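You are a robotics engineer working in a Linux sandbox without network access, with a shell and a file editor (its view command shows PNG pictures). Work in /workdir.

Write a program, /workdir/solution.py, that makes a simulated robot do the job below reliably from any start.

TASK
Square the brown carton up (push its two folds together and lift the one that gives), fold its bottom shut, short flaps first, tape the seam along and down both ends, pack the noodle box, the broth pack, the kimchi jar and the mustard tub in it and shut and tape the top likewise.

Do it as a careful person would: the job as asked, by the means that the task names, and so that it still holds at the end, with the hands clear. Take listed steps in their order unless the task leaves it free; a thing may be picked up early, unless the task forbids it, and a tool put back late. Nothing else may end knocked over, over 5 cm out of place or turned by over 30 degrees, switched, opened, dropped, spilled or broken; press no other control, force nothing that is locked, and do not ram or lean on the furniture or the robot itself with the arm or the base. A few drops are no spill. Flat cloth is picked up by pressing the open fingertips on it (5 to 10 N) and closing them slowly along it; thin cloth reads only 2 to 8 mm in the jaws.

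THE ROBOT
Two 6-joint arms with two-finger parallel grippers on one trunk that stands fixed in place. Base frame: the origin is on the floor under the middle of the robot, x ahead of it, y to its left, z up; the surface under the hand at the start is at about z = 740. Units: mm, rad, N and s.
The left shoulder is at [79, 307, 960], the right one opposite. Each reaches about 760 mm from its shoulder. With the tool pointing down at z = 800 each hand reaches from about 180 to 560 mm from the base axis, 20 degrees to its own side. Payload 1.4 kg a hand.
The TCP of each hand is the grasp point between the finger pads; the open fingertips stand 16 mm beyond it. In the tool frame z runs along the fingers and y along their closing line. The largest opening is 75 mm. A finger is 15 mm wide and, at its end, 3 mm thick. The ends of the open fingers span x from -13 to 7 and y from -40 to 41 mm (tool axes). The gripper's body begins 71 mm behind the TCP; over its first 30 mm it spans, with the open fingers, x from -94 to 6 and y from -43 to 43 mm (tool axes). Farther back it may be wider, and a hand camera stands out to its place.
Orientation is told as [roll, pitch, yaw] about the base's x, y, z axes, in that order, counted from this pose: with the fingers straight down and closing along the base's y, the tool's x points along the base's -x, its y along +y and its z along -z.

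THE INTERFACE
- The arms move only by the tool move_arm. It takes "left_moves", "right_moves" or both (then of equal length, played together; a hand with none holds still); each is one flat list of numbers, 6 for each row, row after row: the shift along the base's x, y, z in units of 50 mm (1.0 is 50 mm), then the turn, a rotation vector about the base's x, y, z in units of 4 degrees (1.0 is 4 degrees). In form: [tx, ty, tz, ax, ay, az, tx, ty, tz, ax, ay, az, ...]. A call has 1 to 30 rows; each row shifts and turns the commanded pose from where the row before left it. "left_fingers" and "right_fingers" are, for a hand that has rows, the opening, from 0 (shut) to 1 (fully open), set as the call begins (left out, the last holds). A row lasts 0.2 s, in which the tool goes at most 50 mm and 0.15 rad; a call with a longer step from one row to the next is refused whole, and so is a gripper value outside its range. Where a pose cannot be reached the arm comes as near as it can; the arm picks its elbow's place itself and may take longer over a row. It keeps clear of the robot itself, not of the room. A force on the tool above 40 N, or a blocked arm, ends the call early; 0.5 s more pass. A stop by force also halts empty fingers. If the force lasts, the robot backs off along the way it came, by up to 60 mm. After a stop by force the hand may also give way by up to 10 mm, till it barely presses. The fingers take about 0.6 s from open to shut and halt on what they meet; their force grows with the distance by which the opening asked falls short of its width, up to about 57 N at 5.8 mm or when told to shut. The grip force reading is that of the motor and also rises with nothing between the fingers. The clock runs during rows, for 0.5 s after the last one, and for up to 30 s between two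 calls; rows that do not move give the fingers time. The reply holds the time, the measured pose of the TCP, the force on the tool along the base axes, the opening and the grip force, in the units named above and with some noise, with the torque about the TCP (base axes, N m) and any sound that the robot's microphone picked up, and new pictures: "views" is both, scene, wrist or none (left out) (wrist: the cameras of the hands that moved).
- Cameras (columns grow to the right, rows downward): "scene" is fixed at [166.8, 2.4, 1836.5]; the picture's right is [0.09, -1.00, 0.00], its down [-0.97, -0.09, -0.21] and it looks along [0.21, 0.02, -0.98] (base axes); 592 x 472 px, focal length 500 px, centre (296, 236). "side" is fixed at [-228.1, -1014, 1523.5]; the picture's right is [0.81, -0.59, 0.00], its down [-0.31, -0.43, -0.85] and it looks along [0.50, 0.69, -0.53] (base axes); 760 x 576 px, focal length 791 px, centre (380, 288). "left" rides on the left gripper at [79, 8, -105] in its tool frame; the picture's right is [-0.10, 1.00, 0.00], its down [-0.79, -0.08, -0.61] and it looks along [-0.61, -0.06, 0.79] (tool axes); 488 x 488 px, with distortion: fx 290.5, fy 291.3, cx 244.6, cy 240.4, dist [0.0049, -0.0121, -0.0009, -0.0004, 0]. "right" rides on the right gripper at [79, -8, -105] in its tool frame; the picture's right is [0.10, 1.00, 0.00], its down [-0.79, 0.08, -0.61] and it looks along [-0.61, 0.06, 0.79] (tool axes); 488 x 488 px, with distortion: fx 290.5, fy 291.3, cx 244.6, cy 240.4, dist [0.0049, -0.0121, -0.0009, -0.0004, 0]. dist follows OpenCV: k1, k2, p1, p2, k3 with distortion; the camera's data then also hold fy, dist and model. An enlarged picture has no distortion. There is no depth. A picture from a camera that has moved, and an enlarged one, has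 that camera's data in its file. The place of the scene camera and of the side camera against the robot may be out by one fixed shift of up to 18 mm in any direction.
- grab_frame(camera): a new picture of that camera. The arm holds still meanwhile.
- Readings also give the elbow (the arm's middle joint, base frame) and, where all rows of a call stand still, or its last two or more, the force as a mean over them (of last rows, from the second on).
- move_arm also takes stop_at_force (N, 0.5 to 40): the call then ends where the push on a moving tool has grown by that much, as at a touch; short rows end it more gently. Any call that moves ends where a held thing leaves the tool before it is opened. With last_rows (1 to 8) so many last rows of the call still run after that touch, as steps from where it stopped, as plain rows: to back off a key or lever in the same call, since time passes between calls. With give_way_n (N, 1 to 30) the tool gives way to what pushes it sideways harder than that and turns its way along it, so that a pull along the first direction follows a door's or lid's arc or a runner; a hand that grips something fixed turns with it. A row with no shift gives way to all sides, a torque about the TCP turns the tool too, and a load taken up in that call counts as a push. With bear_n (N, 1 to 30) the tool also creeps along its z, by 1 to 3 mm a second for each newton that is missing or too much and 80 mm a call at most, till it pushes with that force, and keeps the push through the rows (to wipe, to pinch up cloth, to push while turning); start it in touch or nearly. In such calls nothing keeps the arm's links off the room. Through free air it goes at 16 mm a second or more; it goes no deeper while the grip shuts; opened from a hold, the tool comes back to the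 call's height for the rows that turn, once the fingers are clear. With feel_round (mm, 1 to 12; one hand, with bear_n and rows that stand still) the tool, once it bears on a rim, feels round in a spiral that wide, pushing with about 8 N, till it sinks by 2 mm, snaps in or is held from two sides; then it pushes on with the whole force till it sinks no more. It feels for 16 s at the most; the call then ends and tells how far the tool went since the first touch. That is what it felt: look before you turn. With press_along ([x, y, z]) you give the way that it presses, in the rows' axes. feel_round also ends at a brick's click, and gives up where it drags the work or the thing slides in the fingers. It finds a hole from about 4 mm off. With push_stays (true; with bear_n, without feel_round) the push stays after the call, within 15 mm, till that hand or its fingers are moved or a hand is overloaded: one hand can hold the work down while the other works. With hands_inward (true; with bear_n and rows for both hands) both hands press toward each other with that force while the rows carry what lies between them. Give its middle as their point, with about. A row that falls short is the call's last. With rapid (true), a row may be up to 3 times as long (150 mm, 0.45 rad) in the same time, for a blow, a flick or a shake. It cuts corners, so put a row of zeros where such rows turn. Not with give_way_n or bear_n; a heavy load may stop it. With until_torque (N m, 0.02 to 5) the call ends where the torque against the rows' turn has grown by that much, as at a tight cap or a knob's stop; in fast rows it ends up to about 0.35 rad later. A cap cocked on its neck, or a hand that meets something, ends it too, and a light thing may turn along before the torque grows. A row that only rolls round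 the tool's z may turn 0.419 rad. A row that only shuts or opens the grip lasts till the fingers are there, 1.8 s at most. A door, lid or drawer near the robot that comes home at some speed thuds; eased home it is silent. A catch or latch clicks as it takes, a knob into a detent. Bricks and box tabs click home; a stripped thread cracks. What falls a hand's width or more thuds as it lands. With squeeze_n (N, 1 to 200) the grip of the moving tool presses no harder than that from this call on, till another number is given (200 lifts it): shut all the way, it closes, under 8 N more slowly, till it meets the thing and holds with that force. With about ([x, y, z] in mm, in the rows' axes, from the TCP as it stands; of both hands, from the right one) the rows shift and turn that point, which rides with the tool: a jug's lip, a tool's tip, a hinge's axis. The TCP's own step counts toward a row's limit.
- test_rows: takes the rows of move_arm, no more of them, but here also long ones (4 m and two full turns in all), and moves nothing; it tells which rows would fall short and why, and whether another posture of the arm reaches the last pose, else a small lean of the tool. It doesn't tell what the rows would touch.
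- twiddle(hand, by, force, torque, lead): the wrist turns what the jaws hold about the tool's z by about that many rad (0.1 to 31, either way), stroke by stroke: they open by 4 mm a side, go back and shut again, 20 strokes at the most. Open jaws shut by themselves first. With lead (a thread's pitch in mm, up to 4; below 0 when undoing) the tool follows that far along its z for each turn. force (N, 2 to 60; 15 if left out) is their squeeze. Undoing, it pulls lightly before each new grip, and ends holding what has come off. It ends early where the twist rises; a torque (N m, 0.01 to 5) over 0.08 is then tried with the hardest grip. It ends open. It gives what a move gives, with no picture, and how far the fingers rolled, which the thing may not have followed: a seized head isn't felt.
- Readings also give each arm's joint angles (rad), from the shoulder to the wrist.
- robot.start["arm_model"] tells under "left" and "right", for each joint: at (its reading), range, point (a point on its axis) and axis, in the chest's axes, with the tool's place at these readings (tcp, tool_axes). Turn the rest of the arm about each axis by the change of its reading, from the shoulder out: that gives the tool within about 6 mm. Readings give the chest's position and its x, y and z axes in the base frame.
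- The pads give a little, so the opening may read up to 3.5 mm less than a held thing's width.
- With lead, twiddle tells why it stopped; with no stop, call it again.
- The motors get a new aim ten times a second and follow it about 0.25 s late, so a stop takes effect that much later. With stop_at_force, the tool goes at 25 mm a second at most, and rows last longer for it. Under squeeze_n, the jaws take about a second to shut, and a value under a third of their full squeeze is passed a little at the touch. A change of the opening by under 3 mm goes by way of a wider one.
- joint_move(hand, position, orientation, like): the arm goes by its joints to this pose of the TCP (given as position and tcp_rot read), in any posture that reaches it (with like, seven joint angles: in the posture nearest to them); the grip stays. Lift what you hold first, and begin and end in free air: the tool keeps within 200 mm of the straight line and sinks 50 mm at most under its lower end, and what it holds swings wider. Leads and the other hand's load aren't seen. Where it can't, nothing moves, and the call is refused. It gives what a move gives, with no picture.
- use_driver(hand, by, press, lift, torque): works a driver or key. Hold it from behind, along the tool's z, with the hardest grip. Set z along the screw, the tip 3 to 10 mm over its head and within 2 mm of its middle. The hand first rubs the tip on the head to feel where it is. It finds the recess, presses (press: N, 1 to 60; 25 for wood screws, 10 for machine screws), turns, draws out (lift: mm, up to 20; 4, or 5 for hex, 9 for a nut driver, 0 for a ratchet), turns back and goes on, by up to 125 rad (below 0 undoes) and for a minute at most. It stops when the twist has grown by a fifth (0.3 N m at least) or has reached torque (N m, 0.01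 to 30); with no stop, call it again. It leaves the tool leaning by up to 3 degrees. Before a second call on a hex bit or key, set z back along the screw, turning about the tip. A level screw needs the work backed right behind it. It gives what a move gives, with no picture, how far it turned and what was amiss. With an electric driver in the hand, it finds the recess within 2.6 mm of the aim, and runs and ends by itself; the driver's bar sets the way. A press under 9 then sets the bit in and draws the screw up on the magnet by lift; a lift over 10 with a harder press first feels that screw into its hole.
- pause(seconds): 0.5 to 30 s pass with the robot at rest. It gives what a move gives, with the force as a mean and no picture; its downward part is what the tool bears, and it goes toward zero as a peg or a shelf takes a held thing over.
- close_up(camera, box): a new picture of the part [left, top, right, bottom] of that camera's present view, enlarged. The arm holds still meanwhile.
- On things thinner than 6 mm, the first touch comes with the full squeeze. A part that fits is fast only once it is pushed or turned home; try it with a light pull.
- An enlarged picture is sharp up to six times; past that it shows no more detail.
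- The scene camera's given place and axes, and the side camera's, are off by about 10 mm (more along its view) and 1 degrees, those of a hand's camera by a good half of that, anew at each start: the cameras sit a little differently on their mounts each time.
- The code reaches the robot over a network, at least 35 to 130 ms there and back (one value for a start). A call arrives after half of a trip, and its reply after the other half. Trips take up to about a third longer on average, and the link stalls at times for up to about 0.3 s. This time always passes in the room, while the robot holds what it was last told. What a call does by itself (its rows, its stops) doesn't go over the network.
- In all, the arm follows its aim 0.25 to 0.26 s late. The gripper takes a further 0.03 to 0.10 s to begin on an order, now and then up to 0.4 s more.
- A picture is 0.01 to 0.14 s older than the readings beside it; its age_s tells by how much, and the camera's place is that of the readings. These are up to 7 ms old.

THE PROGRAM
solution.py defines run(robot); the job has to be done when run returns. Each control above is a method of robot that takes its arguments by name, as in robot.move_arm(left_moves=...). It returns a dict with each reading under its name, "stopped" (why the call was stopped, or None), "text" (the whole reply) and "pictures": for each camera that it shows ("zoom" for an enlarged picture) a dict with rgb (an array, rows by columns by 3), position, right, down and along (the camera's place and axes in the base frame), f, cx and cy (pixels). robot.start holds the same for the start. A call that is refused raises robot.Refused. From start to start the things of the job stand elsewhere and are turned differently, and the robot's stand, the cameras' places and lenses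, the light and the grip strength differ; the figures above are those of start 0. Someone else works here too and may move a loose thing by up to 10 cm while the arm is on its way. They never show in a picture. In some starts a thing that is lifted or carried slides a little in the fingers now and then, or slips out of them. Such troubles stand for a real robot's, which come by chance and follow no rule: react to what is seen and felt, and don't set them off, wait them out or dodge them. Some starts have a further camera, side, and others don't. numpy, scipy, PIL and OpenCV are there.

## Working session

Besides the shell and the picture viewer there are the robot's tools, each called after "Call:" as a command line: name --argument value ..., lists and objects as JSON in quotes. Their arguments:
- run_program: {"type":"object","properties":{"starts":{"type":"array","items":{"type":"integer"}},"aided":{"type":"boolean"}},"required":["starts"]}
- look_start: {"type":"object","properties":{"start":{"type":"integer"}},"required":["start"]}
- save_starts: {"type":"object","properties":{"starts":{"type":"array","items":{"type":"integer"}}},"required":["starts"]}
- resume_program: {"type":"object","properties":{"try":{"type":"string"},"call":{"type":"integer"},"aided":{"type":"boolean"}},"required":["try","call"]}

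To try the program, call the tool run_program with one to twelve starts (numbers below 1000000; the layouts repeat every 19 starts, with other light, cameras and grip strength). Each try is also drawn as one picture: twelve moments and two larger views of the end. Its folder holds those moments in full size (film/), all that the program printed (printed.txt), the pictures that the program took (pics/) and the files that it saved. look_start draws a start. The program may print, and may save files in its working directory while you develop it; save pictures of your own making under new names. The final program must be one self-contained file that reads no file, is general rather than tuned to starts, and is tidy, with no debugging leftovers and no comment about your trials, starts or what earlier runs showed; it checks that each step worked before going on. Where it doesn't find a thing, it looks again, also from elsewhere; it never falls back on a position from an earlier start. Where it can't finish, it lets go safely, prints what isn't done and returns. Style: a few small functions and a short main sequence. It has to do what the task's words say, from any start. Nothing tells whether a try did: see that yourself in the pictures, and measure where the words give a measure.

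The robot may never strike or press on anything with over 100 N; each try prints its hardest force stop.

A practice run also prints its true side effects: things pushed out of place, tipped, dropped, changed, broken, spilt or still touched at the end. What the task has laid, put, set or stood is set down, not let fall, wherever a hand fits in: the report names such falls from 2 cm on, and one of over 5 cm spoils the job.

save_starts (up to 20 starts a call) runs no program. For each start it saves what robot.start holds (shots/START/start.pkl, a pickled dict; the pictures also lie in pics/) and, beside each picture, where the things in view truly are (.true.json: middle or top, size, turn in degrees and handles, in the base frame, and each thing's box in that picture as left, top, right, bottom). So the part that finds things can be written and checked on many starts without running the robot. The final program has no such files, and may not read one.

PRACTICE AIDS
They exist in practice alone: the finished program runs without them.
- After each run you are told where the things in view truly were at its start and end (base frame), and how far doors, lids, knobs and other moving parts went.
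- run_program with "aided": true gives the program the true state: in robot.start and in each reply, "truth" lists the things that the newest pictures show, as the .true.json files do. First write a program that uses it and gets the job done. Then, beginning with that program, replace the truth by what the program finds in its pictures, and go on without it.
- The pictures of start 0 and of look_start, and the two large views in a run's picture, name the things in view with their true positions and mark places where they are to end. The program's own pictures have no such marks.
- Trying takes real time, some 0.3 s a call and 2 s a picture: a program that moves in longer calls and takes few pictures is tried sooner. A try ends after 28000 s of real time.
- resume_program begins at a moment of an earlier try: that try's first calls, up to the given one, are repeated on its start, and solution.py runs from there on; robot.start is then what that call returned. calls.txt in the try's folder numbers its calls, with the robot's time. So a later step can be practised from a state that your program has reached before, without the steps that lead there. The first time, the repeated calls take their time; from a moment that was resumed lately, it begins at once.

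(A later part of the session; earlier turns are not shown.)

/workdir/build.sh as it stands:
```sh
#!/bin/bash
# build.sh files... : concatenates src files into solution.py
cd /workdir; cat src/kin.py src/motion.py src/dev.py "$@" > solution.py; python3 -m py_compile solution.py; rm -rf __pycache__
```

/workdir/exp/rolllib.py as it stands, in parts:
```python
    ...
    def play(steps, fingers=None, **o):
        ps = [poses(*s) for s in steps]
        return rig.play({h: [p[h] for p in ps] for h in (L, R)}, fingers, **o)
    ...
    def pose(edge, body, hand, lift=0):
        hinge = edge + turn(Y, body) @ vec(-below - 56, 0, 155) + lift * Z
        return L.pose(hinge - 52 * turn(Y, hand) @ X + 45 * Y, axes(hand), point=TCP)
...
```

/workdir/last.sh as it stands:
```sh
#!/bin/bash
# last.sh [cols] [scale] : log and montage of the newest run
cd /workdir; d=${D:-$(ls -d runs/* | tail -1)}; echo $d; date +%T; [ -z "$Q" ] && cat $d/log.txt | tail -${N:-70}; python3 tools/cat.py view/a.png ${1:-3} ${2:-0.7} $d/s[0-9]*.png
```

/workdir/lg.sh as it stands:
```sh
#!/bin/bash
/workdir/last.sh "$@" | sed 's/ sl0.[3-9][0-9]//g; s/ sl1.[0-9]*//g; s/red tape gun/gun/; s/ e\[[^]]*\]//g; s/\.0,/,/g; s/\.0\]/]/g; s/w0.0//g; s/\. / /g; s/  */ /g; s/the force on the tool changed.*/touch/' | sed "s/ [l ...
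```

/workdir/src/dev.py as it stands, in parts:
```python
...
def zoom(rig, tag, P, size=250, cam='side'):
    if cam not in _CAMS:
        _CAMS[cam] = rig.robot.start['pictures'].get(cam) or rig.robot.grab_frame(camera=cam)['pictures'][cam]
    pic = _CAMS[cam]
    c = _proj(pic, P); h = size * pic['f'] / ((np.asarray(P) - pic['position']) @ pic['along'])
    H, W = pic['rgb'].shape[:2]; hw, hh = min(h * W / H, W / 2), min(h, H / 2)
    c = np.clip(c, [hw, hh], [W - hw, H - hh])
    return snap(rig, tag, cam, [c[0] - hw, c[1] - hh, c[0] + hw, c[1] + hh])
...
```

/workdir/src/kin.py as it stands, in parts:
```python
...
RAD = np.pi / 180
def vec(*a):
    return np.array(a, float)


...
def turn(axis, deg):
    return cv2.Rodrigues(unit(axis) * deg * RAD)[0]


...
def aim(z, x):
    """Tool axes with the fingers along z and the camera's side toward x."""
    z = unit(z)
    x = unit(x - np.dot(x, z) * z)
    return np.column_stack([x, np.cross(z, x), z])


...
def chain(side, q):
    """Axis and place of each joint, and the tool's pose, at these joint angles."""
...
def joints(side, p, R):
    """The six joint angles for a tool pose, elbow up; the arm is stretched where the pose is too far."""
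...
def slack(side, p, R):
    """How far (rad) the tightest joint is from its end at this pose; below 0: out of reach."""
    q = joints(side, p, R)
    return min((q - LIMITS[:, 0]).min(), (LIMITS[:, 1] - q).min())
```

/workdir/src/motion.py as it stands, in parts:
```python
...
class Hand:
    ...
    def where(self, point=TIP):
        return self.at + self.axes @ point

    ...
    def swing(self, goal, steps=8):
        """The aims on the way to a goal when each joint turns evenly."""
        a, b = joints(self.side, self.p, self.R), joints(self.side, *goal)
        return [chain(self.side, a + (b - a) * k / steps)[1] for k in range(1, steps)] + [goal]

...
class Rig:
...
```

```bash
cd /workdir; W=250 ./lg.sh 3 0.6
```

```text
runs/037_start6
21:35:47
 t71.3 l p[ 402 95 1018] er0.4 F[ 0 -1 1.] | r p[ 401 -286 1019] er0.4 F[-1 -0 0.] sl0.15 
 t73.7 l p[404 0 978] er1.3 F[-2 4 2.] | r p[ 406 -191 980] er2.8 F[ 2 -4 2.] 
TRUTH s40 rW=83 lW=83 bW=97 lB=35 rB=36 fB=-2 bB=-2 bT=2 brown carton [332, -87, 871] yaw-91.0 tilt90
 t75.3 l p[408 -27 942] er1.7 F[-1 3 3.] | r p[ 407 -163 941] er2.4 F[ 0 -2 3.] 
TRUTH s90 rW=88 lW=88 bW=92 lB=82 rB=90 fB=-2 bB=-2 bT=2 brown carton [335, -90, 871] yaw-92.0 tilt90
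 t76.8 l p[414 -32 914] er5.7 F[ 1 -2 8.] | r p[ 406 -168 901] er2.3 F[1 2 2.] 
TRUTH sdeep rW=87 lW=87 bW=93 lB=107 rB=130 fB=-6 bB=-2 brown carton [329, -90, 871] yaw-92.0 tilt90
 t82.4 l p[ 403 14 1039] er0.3 F[-1 -1 -2.] | r p[ 403 -204 1040] er0.4 F[-1 -0 -1.] 
TRUTH sfree rW=87 lW=87 bW=93 lB=61 rB=75 fB=-1 bB=-2 brown carton [325, -92, 871] yaw-92.0 tilt90
 t84.3 l p[513 -65 989] er0.6 F[ 2 -1 3.] | r p[ 296 -124 988] er0.4 F[1 0 0.] 
 t86.1 l p[491 -52 997] er13.2 F[16 4 3.] | r p[ 342 -120 979] er6.2 F[-13 -6 14.] 
TRUTH l45 rW=89 lW=89 bW=91 lB=61 rB=75 fB=4 bB=7 fT=-3 bT=2 brown carton [344, -96, 871] yaw-81.0 tilt90
 t87.6 l p[501 -50 993] er23.8 F[20 8 10.] | r p[ 359 -117 950] er6.4 F[-17 -10 27.] 
TRUTH l90 rW=89 lW=89 bW=91 lB=62 rB=75 fB=4 bB=7 fT=-22 bT=1 brown carton [366, -99, 867] yaw-77.0 tilt88
 t88.5 l p[ 512 -48 1002] er0.0 F[-0 0 -1.] | r p[ 379 -112 953] er0.0 F[-2 -1 9.] STOP stopped in row 2 (right hand): the force on the tool passed its limit at 48 N (the readings are from after the
TRUTH ldeep rW=92 lW=92 bW=88 lB=61 rB=75 fB=4 bB=2 rT=-1 fT=-14 bT=2 brown carton [386, -93, 870] yaw-82.0 tilt89
 t94.8 l p[ 448 -67 1022] er3.6 F[-2 1 -1.] | r p[ 330 -129 1027] er6.9 F[ 1 -0 -0.] 
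TRUTH lfree rW=89 lW=89 bW=91 lB=61 rB=75 bB=2 lT=1 fT=-7 brown carton [375, -97, 871] yaw-79.0 tilt90
(849, 1065, 3)
```

View /workdir/view/a.png

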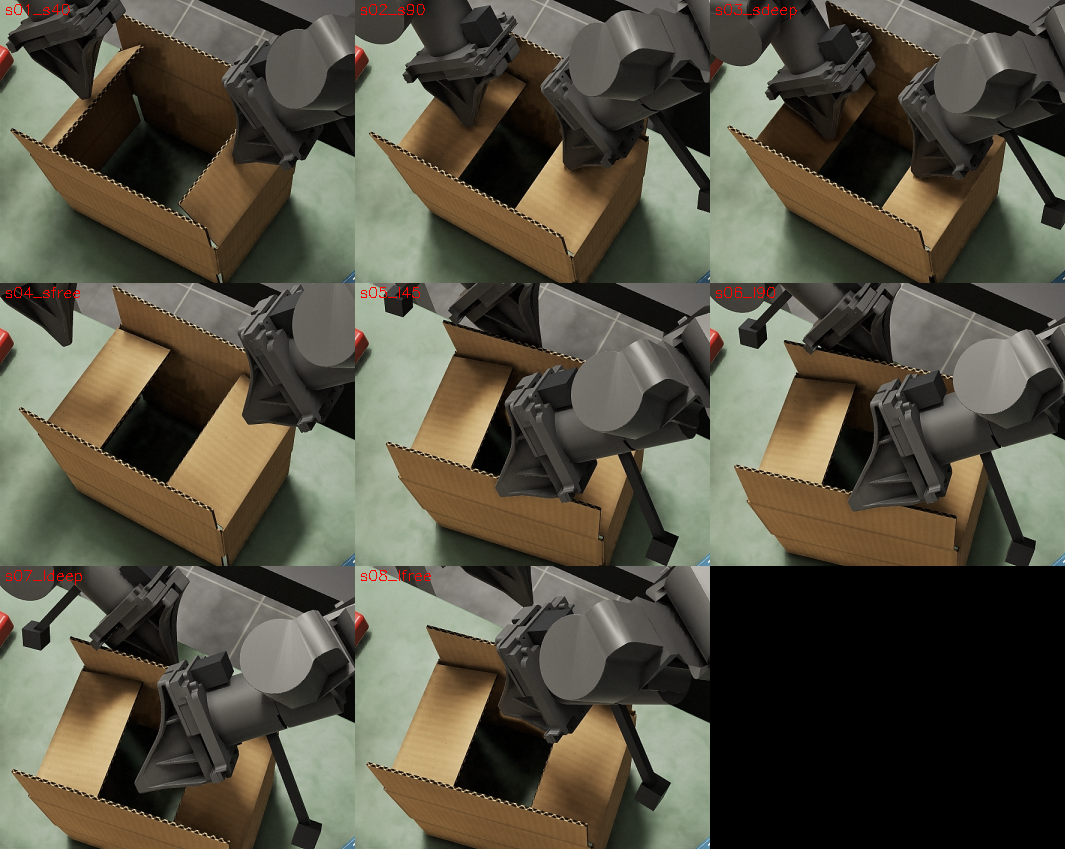

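```bash
cd /workdir
cat > tools/coll.py <<'E'
import sys; sys.path.insert(0,'/workdir/src')
from kin import *
TIP=vec(-3,0,16)
def _box(lo,hi,step=8):
    g=[np.linspace(a,b,max(2,int((b-a)/step)+1)) for a,b in zip(lo,hi)]
    P=np.stack(np.meshgrid(*g,indexing='ij'),-1).reshape(-1,3)
    on=np.zeros(len(P),bool)
    for k in range(3): on|=(P[:,k]==lo[k])|(P[:,k]==hi[k])
    return P[on]
def hand_parts(side,w=0):
    s=1 if side=='left' else -1
    fing=[]
    for z in np.arange(16,-63,-4.):
        xl=np.interp(-z,[-16,30,50,63],[-7,-50,-96,-96]); t=np.interp(-z,[-16,10,52,63],[2.5,7.5,24,24])
        for x in np.linspace(xl,5,max(2,int((5-xl)/6)+1)):
            for y in (w/2,w/2+t):
                fing+= [(x,y,z),(x,-y,z)]
    cyl=[(-44+28*np.cos(a),28*np.sin(a),z) for a in np.arange(0,6.28,.3) for z in np.arange(-190,-84,8)]
    return dict(finger=np.array(fing),body=_box((-98,-42,-85),(4,42,-62)),cyl=np.array(cyl),
      cam=_box((63,8*s-17,-139),(97,8*s+17,-105)),stalk=_box((-16,-7,-130),(63,7,-116)))
def motor(side,p,R):
    q=joints(side,p,R); h,_=chain(side,q)
    ax,pl=h[4]; a4,p4=h[3]
    return ax,pl
def plate_dist(P,o,A,lo,hi):
    L=(P-o)@A; d=np.maximum(np.array(lo)-L,L-np.array(hi))
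    return np.where((d<=0).all(1),d.max(1),np.linalg.norm(np.maximum(d,0),axis=1))
def carton(top,flaps,yaw=0):
    """top: centre at long-flap hinge height. flaps: dict near, far, left, right angles"""
    Q=turn(Z,yaw); out={}
    for n,o,half,dist,dz in (('near',-X,113,75,0),('far',X,113,75,0),('left',Y,74,110,-4),('right',-Y,74,110,-4)):
        o=Q@o; t=np.cross(Z,o); h=top+dist*o+dz*Z
        out[n+'_wall']=(h,np.column_stack([t,Z,o]),(-half,-110,0),(half,0,3.5))
        a=flaps[n]*RAD; up=Z*np.cos(a)-o*np.sin(a); nn=o*np.cos(a)+Z*np.sin(a)
        out[n]=(h,np.column_stack([t,up,nn]),(-half,0,0),(half,75,3.5))
    return out
def clear(side,p,R,C,w=0,skip=(),thr=12):
    res=[]
    for k,P in hand_parts(side,w).items():
        W=p+P@R.T
        for n,pl in C.items():
            if (k,n) in skip: continue
            d=plate_dist(W,*pl).min()
            if d<thr: res.append('%s/%s %.0f'%(k,n,d))
    return res
def cloud(side,p,R,w=0): return p+np.vstack(list(hand_parts(side,w).values()))@R.T
def between(a,b):
    from scipy.spatial import cKDTree
    return cKDTree(a).query(b)[0].min()
E
cat > /tmp/t.py <<'E'
import sys; sys.path.insert(0,'/workdir/tools')
from coll import *
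def lean(inward, phi, theta=90):
    a = turn(Y, theta) @ X
    z = np.cos(phi * RAD) * a + np.sin(phi * RAD) * inward
    return aim(z, -inward)
for top in (vec(405,-96,927),):
  for th,dx,ph in ((72,0,36),(80,10,18),(76,15,18),(72,20,18),(72,20,12)):
    print('theta',th,'dx',dx,'phi',ph)
    for deg,phi,r in ((90,40,52),(135,(ph+30)/2 if ph<30 else ph,52),(160,ph,52)):
        cl=[];o=[]
        C=carton(top,dict(near=0,far=0,left=deg,right=deg))
        for side,s in (('left',1),('right',-1)):
            P = top + vec(dx, s * (110 - r * np.sin(deg * RAD)), -4 + r * np.cos(deg * RAD))+ 8 * vec(0, s * np.cos(deg * RAD), np.sin(deg * RAD))
            R=lean(-s*Y,phi,th); p=P-R@vec(0,0,14)
            cl.append(cloud(side,p,R)); o.append('%s sl%.2f %s'%(side[0],slack(side,p,R),clear(side,p,R,C,thr=10)))
        print('  ',deg,o,'%.0f'%between(*cl))
E
python3 /tmp/t.py
```

```text
theta 72 dx 0 phi 36
   90 ["l sl1.16 ['finger/left -1', 'body/near 7']", "r sl0.74 ['finger/right -1', 'body/near 7']"] 54
   135 ["l sl1.20 ['finger/left_wall 6', 'finger/left -1', 'body/near -2', 'cyl/near 10']", "r sl0.74 ['finger/right_wall 6', 'finger/right -1', 'body/near -2', 'cyl/near 10']"] 57
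   160 ["l sl1.13 ['finger/left_wall -1', 'finger/left -2', 'body/near -2', 'body/left_wall 9', 'cyl/near 9']", "r sl0.68 ['finger/right_wall -1', 'finger/right -2', 'body/near -2', 'body/right_wall 9', 'cyl/near 9']"] 92
theta 80 dx 10 phi 18
   90 ["l sl0.97 ['finger/left -1']", "r sl0.73 ['finger/right -1']"] 54
   135 ["l sl0.79 ['finger/left -1']", "r sl0.81 ['finger/right -1']"] 13
   160 ["l sl0.75 ['finger/left_wall 4', 'finger/left -1']", "r sl0.81 ['finger/right_wall 4', 'finger/right -1']"] 28
theta 76 dx 15 phi 18
   90 ["l sl1.05 ['finger/left -1']", "r sl0.73 ['finger/right -1']"] 54
   135 ["l sl0.88 ['finger/left -1']", "r sl0.81 ['finger/right -1']"] 13
   160 ["l sl0.83 ['finger/left_wall 3', 'finger/left -1']", "r sl0.81 ['finger/right_wall 3', 'finger/right -1']"] 28
theta 72 dx 20 phi 18
   90 ["l sl1.13 ['finger/left -1']", "r sl0.72 ['finger/right -1']"] 54
   135 ["l sl0.96 ['finger/left -1']", "r sl0.81 ['finger/right -1']"] 13
   160 ["l sl0.92 ['finger/left_wall 2', 'finger/left -2', 'body/left_wall 8', 'body/left 9']", "r sl0.81 ['finger/right_wall 2', 'finger/right -2', 'body/right_wall 8', 'body/right 9']"] 28
theta 72 dx 20 phi 12
   90 ["l sl1.13 ['finger/left -1']", "r sl0.72 ['finger/right -1']"] 54
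   135 ["l sl0.90 ['finger/left -1']", "r sl0.83 ['finger/right -1']"] 3
   160 ["l sl0.80 ['finger/left_wall 8', 'finger/left -1', 'body/left 10']", "r sl0.86 ['finger/right_wall 8', 'finger/right -1', 'body/right 10']"] 9
```

```bash
cd /workdir; cat > /tmp/t.py <<'E'
import sys; sys.path.insert(0,'/workdir/tools')
from coll import *
def lean(inward, phi, theta=90):
    a = turn(Y, theta) @ X
    z = np.cos(phi * RAD) * a + np.sin(phi * RAD) * inward
    return aim(z, -inward)
for top in (vec(405,-96,927),):
  for th,dx in ((84,6),(90,0)):
    print('theta',th,'dx',dx)
    for deg,phi,r in ((-35,45,110),(0,45,52),(90,40,52),(115,36,52),(135,30,52),(160,18,52)):
        cl=[];o=[]
        C=carton(top,dict(near=0,far=0,left=max(deg,0),right=max(deg,0)))
        for side,s in (('left',1),('right',-1)):
            P = top + vec(dx, s * (110 - r * np.sin(deg * RAD)), -4 + r * np.cos(deg * RAD))+ 8 * vec(0, s * np.cos(deg * RAD), np.sin(deg * RAD))
            R=lean(-s*Y,phi,th); p=P-R@vec(0,0,14)
            cl.append(cloud(side,p,R)); o.append('%s sl%.2f %s'%(side[0],slack(side,p,R),clear(side,p,R,C,thr=10)))
        print('  ',deg,o,'%.0f'%between(*cl))
E
python3 /tmp/t.py
```

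```text
theta 84 dx 6
   -35 ['l sl0.56 []', 'r sl-0.01 []'] 317
   0 ["l sl0.79 ['finger/left -2']", "r sl0.32 ['finger/right -2']"] 194
   90 ["l sl0.90 ['finger/left -0']", "r sl0.66 ['finger/right -0']"] 54
   115 ["l sl0.89 ['finger/left -1']", "r sl0.73 ['finger/right -1']"] 41
   135 ["l sl0.83 ['finger/left -1']", "r sl0.75 ['finger/right -1']"] 35
   160 ["l sl0.66 ['finger/left_wall 4', 'finger/left -1']", "r sl0.72 ['finger/right_wall 4', 'finger/right -1']"] 28
theta 90 dx 0
   -35 ['l sl0.43 []', 'r sl-0.13 []'] 317
   0 ["l sl0.68 ['finger/left -2']", "r sl0.20 ['finger/right -2']"] 194
   90 ["l sl0.78 ['finger/left -0']", "r sl0.53 ['finger/right -0']"] 54
   115 ["l sl0.78 ['finger/left -1']", "r sl0.60 ['finger/right -1']"] 41
   135 ["l sl0.71 ['finger/left -1']", "r sl0.61 ['finger/right -1']"] 35
   160 ["l sl0.53 ['finger/left_wall 5', 'finger/left -1']", "r sl0.59 ['finger/right_wall 5', 'finger/right -1']"] 28
```

```bash
cd /workdir; cat > exp/flaplib.py <<'E'
def lean(inward, phi, theta=90, spin=0):
    a = turn(Y, theta) @ X
    z = np.cos(phi * RAD) * a + np.sin(phi * RAD) * inward
    return turn(z, spin) @ aim(z, -inward)

def both(rig, f, steps, fingers=None, **o):
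    return rig.play({h: [f(h, s, *k) for k in steps] for h, s in ((rig.left, 1), (rig.right, -1))}, fingers, **o)

def short_flaps(rig, top, deep=160, look=None):
    def at(h, s, deg, r=54):
        P = top + vec(5, s * (110 - r * np.sin(deg * RAD)), -4 + r * np.cos(deg * RAD))
        P += 8 * vec(0, s * np.cos(deg * RAD), np.sin(deg * RAD))
        return h.pose(P, lean(-s * Y, np.interp(deg, (0, 90, 135, 160), (30, 40, 30, 18)), 84))
    rig.play({h: h.swing(at(h, s, -25, 110)) for h, s in ((rig.left, 1), (rig.right, -1))}, {rig.left: 0, rig.right: 0})
    both(rig, at, [(-25, 60), (0,), (20,), (40,), (65,), (90,)], speed=80)
    if look: look('s90')
    both(rig, at, [(110,), (130,)], speed=80)
    if look: look('s130')
    both(rig, at, [(145,), (deep,)], speed=80)
    if look: look('sdeep')
    rig.robot.pause(seconds=3)
    both(rig, at, [(135,), (110,), (90,), (45,), (10, 110)], speed=120)
    if look: look('sfree')
E
cat > exp/f1.py <<'E'
def run(robot):
    rig = Rig(robot); L, R = rig.left, rig.right
    def look(tag):
        T, _ = zoom(rig, tag, (405, -96, 930), 150, 'scene')
    top = vec(405, -96, 927)
    short_flaps(rig, top, 160, look)
    robot.pause(seconds=20)
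    look('later')
E
./build.sh exp/flaplib.py exp/f1.py
```

```text
(no output)
```

Call:
resume_program --try "036_start6" --call 44 --aided true

```text
start 6: the program ran to its end; ended at 105 s after 13 calls; force stops 1, the hardest at 45 N; side effects: none; picture: runs/038_start6/film.png
truly, at the start (base frame, mm): brown carton middle [396.0, -35.0, 742.0], turned -90.0 degrees; noodle box middle [411.0, 259.0, 757.0], turned -8.0 degrees; brown carton inside top [346.0, -35.0, 818.0], turned -90.0 degrees; broth pack middle [429.0, 158.0, 772.0], turned -113.0 degrees; kimchi jar middle [604.0, 205.0, 770.0], turned -64.0 degrees; mustard tub middle [568.0, 332.0, 760.0], turned -113.0 degrees; brown carton front bottom flap middle [302.0, -35.0, 742.0], turned to 0.0 degrees (shut 90.0, open 0.0); brown carton left bottom flap middle [306.0, 0.0, 748.0], turned to 0.0 degrees (shut 90.0, open 0.0); brown carton back bottom flap middle [301.0, -185.0, 751.0], turned to 0.0 degrees (shut 90.0, open 0.0); brown carton left wall middle [396.0, 0.0, 748.0], turned to 2.0 degrees (shut 90.0, open 0.0); brown carton right bottom flap middle [305.0, -220.0, 744.0], turned to -0.0 degrees (shut 90.0, open 0.0); brown carton back wall middle [395.0, -185.0, 751.0], turned to 178.0 degrees (shut 90.0, open 0.0); splash pan middle [375.0, 410.0, 749.0], turned -78.0 degrees; brown carton right wall middle [395.0, -221.0, 744.0], turned to 2.0 degrees (shut 90.0, open 0.0); brown carton left top flap middle [486.0, -1.0, 748.0], turned to 0.0 degrees (shut 90.0, open 0.0); brown carton front top flap middle [490.0, -36.0, 742.0], turned to 0.0 degrees (shut 90.0, open 0.0)
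truly, at the end (base frame, mm): brown carton middle [342.0, -47.0, 871.0], turned -37.0 degrees; noodle box middle [411.0, 259.0, 757.0], turned -8.0 degrees; brown carton inside top [389.0, 14.0, 921.0], turned -37.0 degrees; broth pack middle [432.0, 161.0, 772.0], turned -112.0 degrees; kimchi jar middle [604.0, 205.0, 770.0], turned -64.0 degrees; mustard tub middle [568.0, 332.0, 760.0], turned -113.0 degrees; brown carton left bottom flap middle [331.0, 23.0, 961.0], turned to 1.3 degrees (shut 90.0, open 0.0); brown carton front bottom flap middle [342.0, -48.0, 965.0], turned to -0.9 degrees (shut 90.0, open 0.0); brown carton back bottom flap middle [494.0, -41.0, 965.0], turned to -0.2 degrees (shut 90.0, open 0.0); brown carton right bottom flap middle [506.0, -112.0, 961.0], turned to 1.4 degrees (shut 90.0, open 0.0); brown carton left wall middle [331.0, 24.0, 871.0], turned to 38.2 degrees (shut 90.0, open 0.0); brown carton back wall middle [494.0, -42.0, 871.0], turned to 141.8 degrees (shut 90.0, open 0.0); brown carton right wall middle [506.0, -113.0, 871.0], turned to 38.2 degrees (shut 90.0, open 0.0); brown carton left top flap middle [331.0, 24.0, 782.0], turned to -0.3 degrees (shut 90.0, open 0.0); brown carton front top flap middle [342.0, -47.0, 778.0], turned to 0.7 degrees (shut 90.0, open 0.0); brown carton back top flap middle [495.0, -40.0, 778.0], turned to -2.2 degrees (shut 90.0, open 0.0)
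truly, parts that move: brown carton front bottom flap turns from 90 (shut) to 0 (open) degrees: 0 at the start, -4.7 to 0 on the way, -0.9 at the end; brown carton left bottom flap turns from 90 (shut) to 0 (open) degrees: 0 at the start, 0 to 4.6 on the way, 1.3 at the end; brown carton back bottom flap turns from 90 (shut) to 0 (open) degrees: 0 at the start, -7.1 to 2.2 on the way, -0.2 at the end; brown carton left wall turns from 90 (shut) to 0 (open) degrees: 2 at the start, 2 to 80.8 on the way, 38.2 at the end; brown carton right bottom flap turns from 90 (shut) to 0 (open) degrees: -0 at the start, -0 to 4.5 on the way, 1.4 at the end; brown carton back wall turns from 90 (shut) to 0 (open) degrees: 178 at the start, 99.2 to 178 on the way, 141.8 at the end; brown carton right wall turns from 90 (shut) to 0 (open) degrees: 2 at the start, 2 to 80.8 on the way, 38.2 at the end; brown carton left top flap turns from 90 (shut) to 0 (open) degrees: 0 at the start, -0.3 to 0 on the way, -0.3 at the end
```

```bash
cd /workdir; W=250 ./lg.sh 3 0.6
```

```text
runs/038_start6
21:45:03
 t71.4 l p[ 409 78 1031] er0.5 F[ 1 -1 1.] | r p[ 408 -270 1031] er0.5 F[ 0 -0 1.] sl0.07 
 t74.8 l p[411 -26 944] er0.6 F[2 0 3.] | r p[ 410 -166 943] er0.6 F[ 1 -2 3.] 
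TRUTH s90 rW=20 lW=20 bW=160 lB=4 rB=4 fB=-2 bB=-3 bT=-1 brown carton [334, -65, 871] yaw-47.0 tilt90
 t76.4 l p[404 -30 922] er4.2 F[-6 7 15.] | r p[ 426 -154 927] er7.4 F[ 0 -5 21.] 
TRUTH s130 rW=3 lW=3 bW=177 lB=5 rB=4 fB=-5 bB=-6 fT=-10 bT=-9 brown carton [343, -46, 871] yaw-45.0 tilt90
 t77.8 l p[408 -16 928] er0.0 F[-1 9 15.] | r p[ 442 -151 933] er0.0 F[-2 -6 13.] STOP stopped in row 3 (left hand): the force on the tool passed its limit at 45 N (the readings are from after the 
TRUTH sdeep rW=2 lW=2 bW=178 lB=4 rB=4 fB=-4 bB=-7 fT=-2 bT=-6 brown carton [348, -44, 871] yaw-42.0 tilt91
 t84.1 l p[ 406 15 1033] er1.9 F[-1 1 -2.] sl0.29 | r p[ 402 -212 1033] er3.4 F[-2 0 -2.] sl0.13 
TRUTH sfree rW=38 lW=38 bW=142 lB=1 rB=1 fB=-1 fT=1 bT=-2 brown carton [342, -47, 871] yaw-37.0 tilt90
TRUTH later rW=38 lW=38 bW=142 lB=1 rB=1 fB=-1 fT=1 bT=-2 brown carton [342, -47, 871] yaw-37.0 tilt90
(566, 1065, 3)
```

```bash
cd /workdir; ls runs/038_start6/film; tail -16 runs/038_start6/calls.txt | cut -c1-150
```

```text
00_67s.png
01_67s.png
02_75s.png
03_75s.png
04_75s.png
05_75s.png
06_82s.png
07_82s.png
08_105s.png
09_105s.png
10_105s.png
11_105s.png
42 66.4 s move_arm
43 67.4 s move_arm
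44 67.5 s close_up
45 71.4 s move_arm
46 74.8 s move_arm
47 74.9 s grab_frame
48 75.0 s close_up
49 76.4 s move_arm
50 76.5 s close_up
51 77.8 s move_arm
52 77.9 s close_up
53 81.5 s pause
54 84.1 s move_arm
55 84.2 s close_up
56 104.8 s pause
57 104.8 s close_up
```

View /workdir/view/a.png

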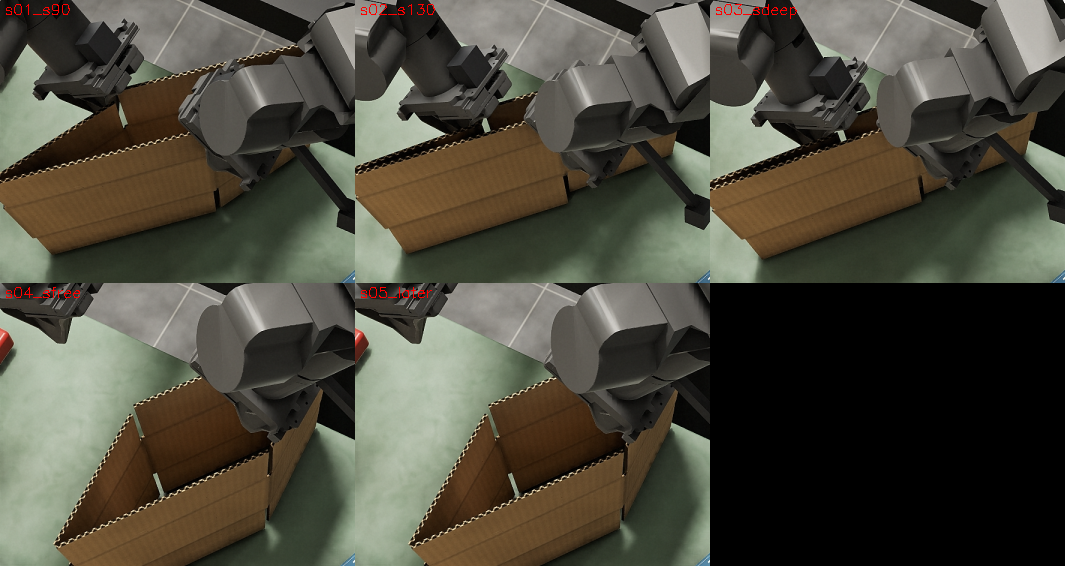

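```bash
cd /workdir; cat > exp/f2.py <<'E'
def run(robot):
    rig = Rig(robot); L, R = rig.left, rig.right
    def look(tag):
        T, _ = zoom(rig, tag, (405, -96, 950), 170, 'side')
    top = vec(405, -96, 927)
    def at(h, s, deg, r=54):
        P = top + vec(5, s * (110 - r * np.sin(deg * RAD)), -4 + r * np.cos(deg * RAD))
        P += 8 * vec(0, s * np.cos(deg * RAD), np.sin(deg * RAD))
        return h.pose(P, lean(-s * Y, np.interp(deg, (0, 90, 135, 160), (30, 40, 30, 18)), 84))
    look('start')
    rig.play({h: h.swing(at(h, s, -25, 110)) for h, s in ((rig.left, 1), (rig.right, -1))}, {rig.left: 0, rig.right: 0})
    look('over')
    for st in [(-25, 60), (0,), (12,), (25,)]:
        both(rig, at, [st], speed=80)
        look('s%d' % st[0])
E
./build.sh exp/flaplib.py exp/f2.py
```

```text
(no output)
```

Call:
resume_program --try "036_start6" --call 44 --aided true

```text
start 6: the program ran to its end; ended at 76 s after 12 calls; force stops 0; side effects: carton left bottom is still touched; carton right bottom is still touched; picture: runs/039_start6/film.png
truly, at the start (base frame, mm): brown carton middle [396.0, -35.0, 742.0], turned -90.0 degrees; noodle box middle [411.0, 259.0, 757.0], turned -8.0 degrees; brown carton inside top [346.0, -35.0, 818.0], turned -90.0 degrees; broth pack middle [429.0, 158.0, 772.0], turned -113.0 degrees; kimchi jar middle [604.0, 205.0, 770.0], turned -64.0 degrees; mustard tub middle [568.0, 332.0, 760.0], turned -113.0 degrees; brown carton front bottom flap middle [302.0, -35.0, 742.0], turned to 0.0 degrees (shut 90.0, open 0.0); brown carton left bottom flap middle [306.0, 0.0, 748.0], turned to 0.0 degrees (shut 90.0, open 0.0); brown carton back bottom flap middle [301.0, -185.0, 751.0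], turned to 0.0 degrees (shut 90.0, open 0.0); brown carton left wall middle [396.0, 0.0, 748.0], turned to 2.0 degrees (shut 90.0, open 0.0); brown carton right bottom flap middle [305.0, -220.0, 744.0], turned to -0.0 degrees (shut 90.0, open 0.0); brown carton back wall middle [395.0, -185.0, 751.0], turned to 178.0 degrees (shut 90.0, open 0.0); splash pan middle [375.0, 410.0, 749.0], turned -78.0 degrees; brown carton right wall middle [395.0, -221.0, 744.0], turned to 2.0 degrees (shut 90.0, open 0.0); brown carton left top flap middle [486.0, -1.0, 748.0], turned to 0.0 degrees (shut 90.0, open 0.0); brown carton front top flap middle [490.0, -36.0, 742.0], turned to 0.0 degrees (shut 90.0, open 0.0)
truly, at the end (base frame, mm): brown carton middle [326.0, -88.0, 871.0], turned -87.0 degrees; noodle box middle [411.0, 259.0, 757.0], turned -8.0 degrees; brown carton inside top [403.0, -84.0, 921.0], turned -87.0 degrees; broth pack middle [432.0, 161.0, 772.0], turned -112.0 degrees; kimchi jar middle [604.0, 205.0, 770.0], turned -64.0 degrees; mustard tub middle [568.0, 332.0, 760.0], turned -113.0 degrees; brown carton right bottom flap middle [409.0, -200.0, 960.0], turned to 12.9 degrees (shut 90.0, open 0.0); brown carton left bottom flap middle [397.0, 5.0, 960.0], turned to 14.7 degrees (shut 90.0, open 0.0); brown carton right wall middle [408.0, -209.0, 871.0], turned to 80.4 degrees (shut 90.0, open 0.0); brown carton left wall middle [398.0, 15.0, 871.0], turned to 80.4 degrees (shut 90.0, open 0.0); brown carton back bottom flap middle [479.0, -105.0, 965.0], turned to 0.4 degrees (shut 90.0, open 0.0); brown carton front bottom flap middle [326.0, -88.0, 965.0], turned to 0.0 degrees (shut 90.0, open 0.0); brown carton back wall middle [479.0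, -105.0, 871.0], turned to 99.6 degrees (shut 90.0, open 0.0); brown carton right top flap middle [408.0, -209.0, 782.0], turned to -0.0 degrees (shut 90.0, open 0.0); brown carton left top flap middle [398.0, 15.0, 782.0], turned to 0.0 degrees (shut 90.0, open 0.0); brown carton back top flap middle [479.0, -105.0, 778.0], turned to 0.9 degrees (shut 90.0, open 0.0)
truly, parts that move: brown carton front bottom flap turns from 90 (shut) to 0 (open) degrees: 0 at the start, 0 to 0 on the way, 0 at the end; brown carton left bottom flap turns from 90 (shut) to 0 (open) degrees: 0 at the start, 0 to 14.7 on the way, 14.7 at the end; brown carton back bottom flap turns from 90 (shut) to 0 (open) degrees: 0 at the start, 0 to 2.2 on the way, 0.4 at the end; brown carton left wall turns from 90 (shut) to 0 (open) degrees: 2 at the start, 2 to 81.3 on the way, 80.4 at the end; brown carton right bottom flap turns from 90 (shut) to 0 (open) degrees: -0 at the start, -0 to 12.9 on the way, 12.9 at the end; brown carton back wall turns from 90 (shut) to 0 (open) degrees: 178 at the start, 98.7 to 178 on the way, 99.6 at the end; brown carton right wall turns from 90 (shut) to 0 (open) degrees: 2 at the start, 2 to 81.3 on the way, 80.4 at the end; brown carton left top flap turns from 90 (shut) to 0 (open) degrees: 0 at the start, 0 to 0 on the way, 0 at the end
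```

```bash
cd /workdir; W=250 ./lg.sh 3 0.6
```

```text
runs/039_start6
21:47:06
TRUTH start rW=81 lW=81 bW=99 bB=2 fT=1 bT=1 brown carton [329, -85, 871] yaw-90.0 tilt90 gun [490, -385, 769] yaw-1.0 tilt0
 t71.5 l p[ 409 79 1030] er0.4 F[-0 -1 -0.] | r p[ 408 -271 1031] er0.4 F[-2 0 -0.] sl0.07 
TRUTH over rW=81 lW=81 bW=99 bB=2 brown carton [329, -85, 871] yaw-90.0 tilt90 gun [490, -385, 769] yaw-1.0 tilt0
 t73.0 l p[409 59 987] er0.5 F[-0 -0 1.] | r p[ 407 -249 987] er0.2 F[ 1 -0 1.] 
TRUTH s-25 rW=81 lW=81 bW=99 bB=2 bT=1 brown carton [329, -85, 871] yaw-90.0 tilt90
 t74.1 l p[409 34 990] er0.3 F[-2 2 -1.] | r p[ 407 -225 989] er0.4 F[ 0 -1 -1.] 
TRUTH s0 rW=81 lW=81 bW=99 lB=4 rB=3 bB=2 bT=1 brown carton [329, -85, 871] yaw-90.0 tilt90
 t75.1 l p[408 27 990] er1.4 F[-2 2 1.] | r p[ 406 -217 989] er1.5 F[ 2 -1 0.] 
TRUTH s12 rW=81 lW=81 bW=99 lB=8 rB=9 bB=1 bT=1 brown carton [328, -85, 872] yaw-90.0 tilt90
 t76.0 l p[408 20 986] er2.5 F[-1 5 0.] | r p[ 405 -211 986] er2.9 F[-2 -4 1.] 
TRUTH s25 rW=80 lW=80 bW=100 lB=15 rB=13 bT=1 brown carton [326, -88, 871] yaw-87.0 tilt90
(692, 1368, 3)
```

View /workdir/view/a.png

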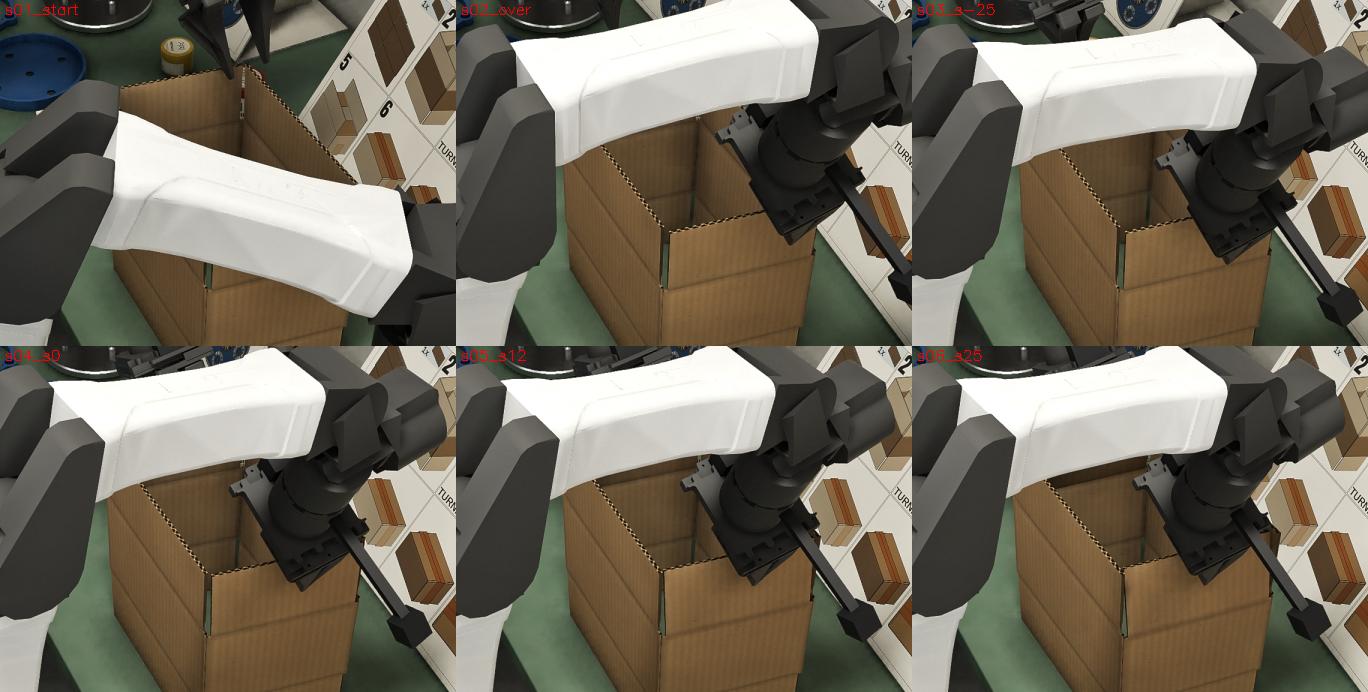

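```bash
cd /workdir
cat > exp/flaplib.py <<'E'
def lean(inward, phi, theta=90, spin=0):
    a = turn(Y, theta) @ X
    z = np.cos(phi * RAD) * a + np.sin(phi * RAD) * inward
    return turn(z, spin) @ aim(z, -inward)

def both(rig, f, steps, fingers=None, **o):
    return rig.play({h: [f(h, s, *k) for k in steps] for h, s in ((rig.left, 1), (rig.right, -1))}, fingers, **o)

def short_flaps(rig, top, deep=160, look=None):
    def at(h, s, deg, r=56):
        P = top + vec(2, s * (110 - r * np.sin(deg * RAD)), -4 + r * np.cos(deg * RAD))
        n = vec(0, s * np.cos(deg * RAD), np.sin(deg * RAD))
        R = lean(-s * Y, np.interp(deg, (0, 90, 135, 160), (42, 40, 30, 18)), np.interp(deg, (-25, 40), (78, 87)))
        return h.pose(P + 8 * n, R, -np.interp(deg, (-5, 15), (0, 3)) * n)
    rig.play({h: h.swing(at(h, s, -20, 100)) for h, s in ((rig.left, 1), (rig.right, -1))}, {rig.left: 0.65, rig.right: 0.65})
    both(rig, at, [(-25, 60), (0,), (20,)], speed=80)
    if look: look('s20')
    both(rig, at, [(40,)], speed=80)
    if look: look('s40')
    both(rig, at, [(65,), (90,)], speed=80)
    if look: look('s90')
    both(rig, at, [(110,), (130,)], speed=80)
    if look: look('s130')
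    both(rig, at, [(145,), (deep,)], speed=80)
    if look: look('sdeep')
    rig.robot.pause(seconds=3)
    both(rig, at, [(135,), (110,), (90,), (45,), (10, 110)], speed=120)
    if look: look('sfree')
E
./build.sh exp/flaplib.py exp/f1.py
```

```text
(no output)
```

Call:
resume_program --try "036_start6" --call 44 --aided true

```text
start 6: the program ran to its end; ended at 106 s after 17 calls; force stops 0; side effects: none; picture: runs/040_start6/film.png
truly, at the start (base frame, mm): brown carton middle [396.0, -35.0, 742.0], turned -90.0 degrees; noodle box middle [411.0, 259.0, 757.0], turned -8.0 degrees; brown carton inside top [346.0, -35.0, 818.0], turned -90.0 degrees; broth pack middle [429.0, 158.0, 772.0], turned -113.0 degrees; kimchi jar middle [604.0, 205.0, 770.0], turned -64.0 degrees; mustard tub middle [568.0, 332.0, 760.0], turned -113.0 degrees; brown carton front bottom flap middle [302.0, -35.0, 742.0], turned to 0.0 degrees (shut 90.0, open 0.0); brown carton left bottom flap middle [306.0, 0.0, 748.0], turned to 0.0 degrees (shut 90.0, open 0.0); brown carton back bottom flap middle [301.0, -185.0, 751.0], turned to 0.0 degrees (shut 90.0, open 0.0); brown carton left wall middle [396.0, 0.0, 748.0], turned to 2.0 degrees (shut 90.0, open 0.0); brown carton right bottom flap middle [305.0, -220.0, 744.0], turned to -0.0 degrees (shut 90.0, open 0.0); brown carton back wall middle [395.0, -185.0, 751.0], turned to 178.0 degrees (shut 90.0, open 0.0); splash pan middle [375.0, 410.0, 749.0], turned -78.0 degrees; brown carton right wall middle [395.0, -221.0, 744.0], turned to 2.0 degrees (shut 90.0, open 0.0); brown carton left top flap middle [486.0, -1.0, 748.0], turned to 0.0 degrees (shut 90.0, open 0.0); brown carton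 front top flap middle [490.0, -36.0, 742.0], turned to 0.0 degrees (shut 90.0, open 0.0)
truly, at the end (base frame, mm): brown carton middle [331.0, -100.0, 871.0], turned -83.0 degrees; noodle box middle [411.0, 259.0, 757.0], turned -8.0 degrees; brown carton inside top [407.0, -91.0, 921.0], turned -83.0 degrees; broth pack middle [432.0, 161.0, 772.0], turned -112.0 degrees; kimchi jar middle [604.0, 205.0, 770.0], turned -64.0 degrees; mustard tub middle [568.0, 332.0, 760.0], turned -113.0 degrees; brown carton right bottom flap middle [418.0, -167.0, 918.0], turned to 98.2 degrees (shut 90.0, open 0.0); brown carton left bottom flap middle [397.0, -21.0, 918.0], turned to 97.6 degrees (shut 90.0, open 0.0); brown carton front bottom flap middle [330.0, -100.0, 965.0], turned to -1.3 degrees (shut 90.0, open 0.0); brown carton back bottom flap middle [485.0, -87.0, 965.0], turned to -2.3 degrees (shut 90.0, open 0.0); brown carton right wall middle [421.0, -205.0, 871.0], turned to 87.4 degrees (shut 90.0, open 0.0); brown carton left wall middle [394.0, 17.0, 871.0], turned to 87.4 degrees (shut 90.0, open 0.0); brown carton back wall middle [484.0, -88.0, 871.0], turned to 92.6 degrees (shut 90.0, open 0.0); brown carton right top flap middle [421.0, -205.0, 782.0], turned to -0.0 degrees (shut 90.0, open 0.0); brown carton left top flap middle [394.0, 17.0, 782.0], turned to 0.0 degrees (shut 90.0, open 0.0); brown carton front top flap middle [331.0, -100.0, 778.0], turned to 1.1 degrees (shut 90.0, open 0.0)
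truly, parts that move: brown carton front bottom flap turns from 90 (shut) to 0 (open) degrees: 0 at the start, -1.9 to 0 on the way, -1.3 at the end; brown carton left bottom flap turns from 90 (shut) to 0 (open) degrees: 0 at the start, 0 to 157.9 on the way, 97.6 at the end; brown carton back bottom flap turns from 90 (shut) to 0 (open) degrees: 0 at the start, -2.3 to 2.2 on the way, -2.3 at the end; brown carton left wall turns from 90 (shut) to 0 (open) degrees: 2 at the start, 2 to 87.4 on the way, 87.4 at the end; brown carton right bottom flap turns from 90 (shut) to 0 (open) degrees: -0 at the start, -0 to 162.4 on the way, 98.2 at the end; brown carton back wall turns from 90 (shut) to 0 (open) degrees: 178 at the start, 92.6 to 178 on the way, 92.6 at the end; brown carton right wall turns from 90 (shut) to 0 (open) degrees: 2 at the start, 2 to 87.4 on the way, 87.4 at the end; brown carton left top flap turns from 90 (shut) to 0 (open) degrees: 0 at the start, 0 to 0 on the way, 0 at the end
```

```bash
cd /workdir; W=250 ./lg.sh 4 0.5
```

```text
runs/040_start6
21:48:50
 t71.3 l p[ 404 69 1023] er0.3 F[ 1 -1 1.] w48.5 | r p[ 404 -261 1024] er0.7 F[-3 0 -0.] w48.5 sl0.18 
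 t73.3 l p[404 18 987] er1.9 F[-1 4 2.] w48.5 | r p[ 407 -209 990] er2.8 F[-0 -4 -0.] w48.5 
TRUTH s20 rW=83 lW=83 bW=97 lB=17 rB=15 bB=1 fT=1 brown carton [331, -97, 871] yaw-82.0 tilt90
 t74.6 l p[404 2 979] er1.9 F[-3 5 2.] w48.5 | r p[ 406 -192 982] er2.3 F[-1 -4 2.] w48.5 
TRUTH s40 rW=83 lW=83 bW=97 lB=35 rB=34 fB=-2 bB=-2 fT=1 brown carton [331, -97, 871] yaw-82.0 tilt90
 t76.3 l p[407 -21 941] er1.1 F[0 2 4.] w48.5 | r p[ 403 -168 940] er0.4 F[-1 -1 4.] w48.5 
TRUTH s90 rW=87 lW=87 bW=93 lB=89 rB=96 fB=-1 bB=-2 fT=1 brown carton [331, -99, 871] yaw-83.0 tilt90
 t77.7 l p[407 -21 906] er2.8 F[-1 -1 2.] w48.5 | r p[ 405 -170 906] er1.8 F[-2 2 2.] w48.5 
TRUTH s130 rW=87 lW=87 bW=93 lB=127 rB=133 fB=-1 bB=-2 fT=1 brown carton [331, -100, 871] yaw-83.0 tilt90
 t79.0 l p[406 0 888] er2.6 F[-2 -1 2.] w48.5 | r p[ 405 -189 889] er2.4 F[-1 3 2.] w48.5 
TRUTH sdeep rW=87 lW=87 bW=93 lB=158 rB=162 fB=-1 bB=-2 bT=1 brown carton [331, -100, 871] yaw-83.0 tilt90
 t85.1 l p[ 406 10 1045] er0.1 F[ 0 1 -1.] w48.5 | r p[ 406 -202 1044] er0.5 F[-1 -0 -0.] w48.5 sl0.18 
TRUTH sfree rW=87 lW=87 bW=93 lB=98 rB=98 fB=-1 bB=-2 fT=1 brown carton [331, -100, 871] yaw-83.0 tilt90
TRUTH later rW=87 lW=87 bW=93 lB=98 rB=98 fB=-1 bB=-2 fT=1 brown carton [331, -100, 871] yaw-83.0 tilt90
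(472, 1184, 3)
```

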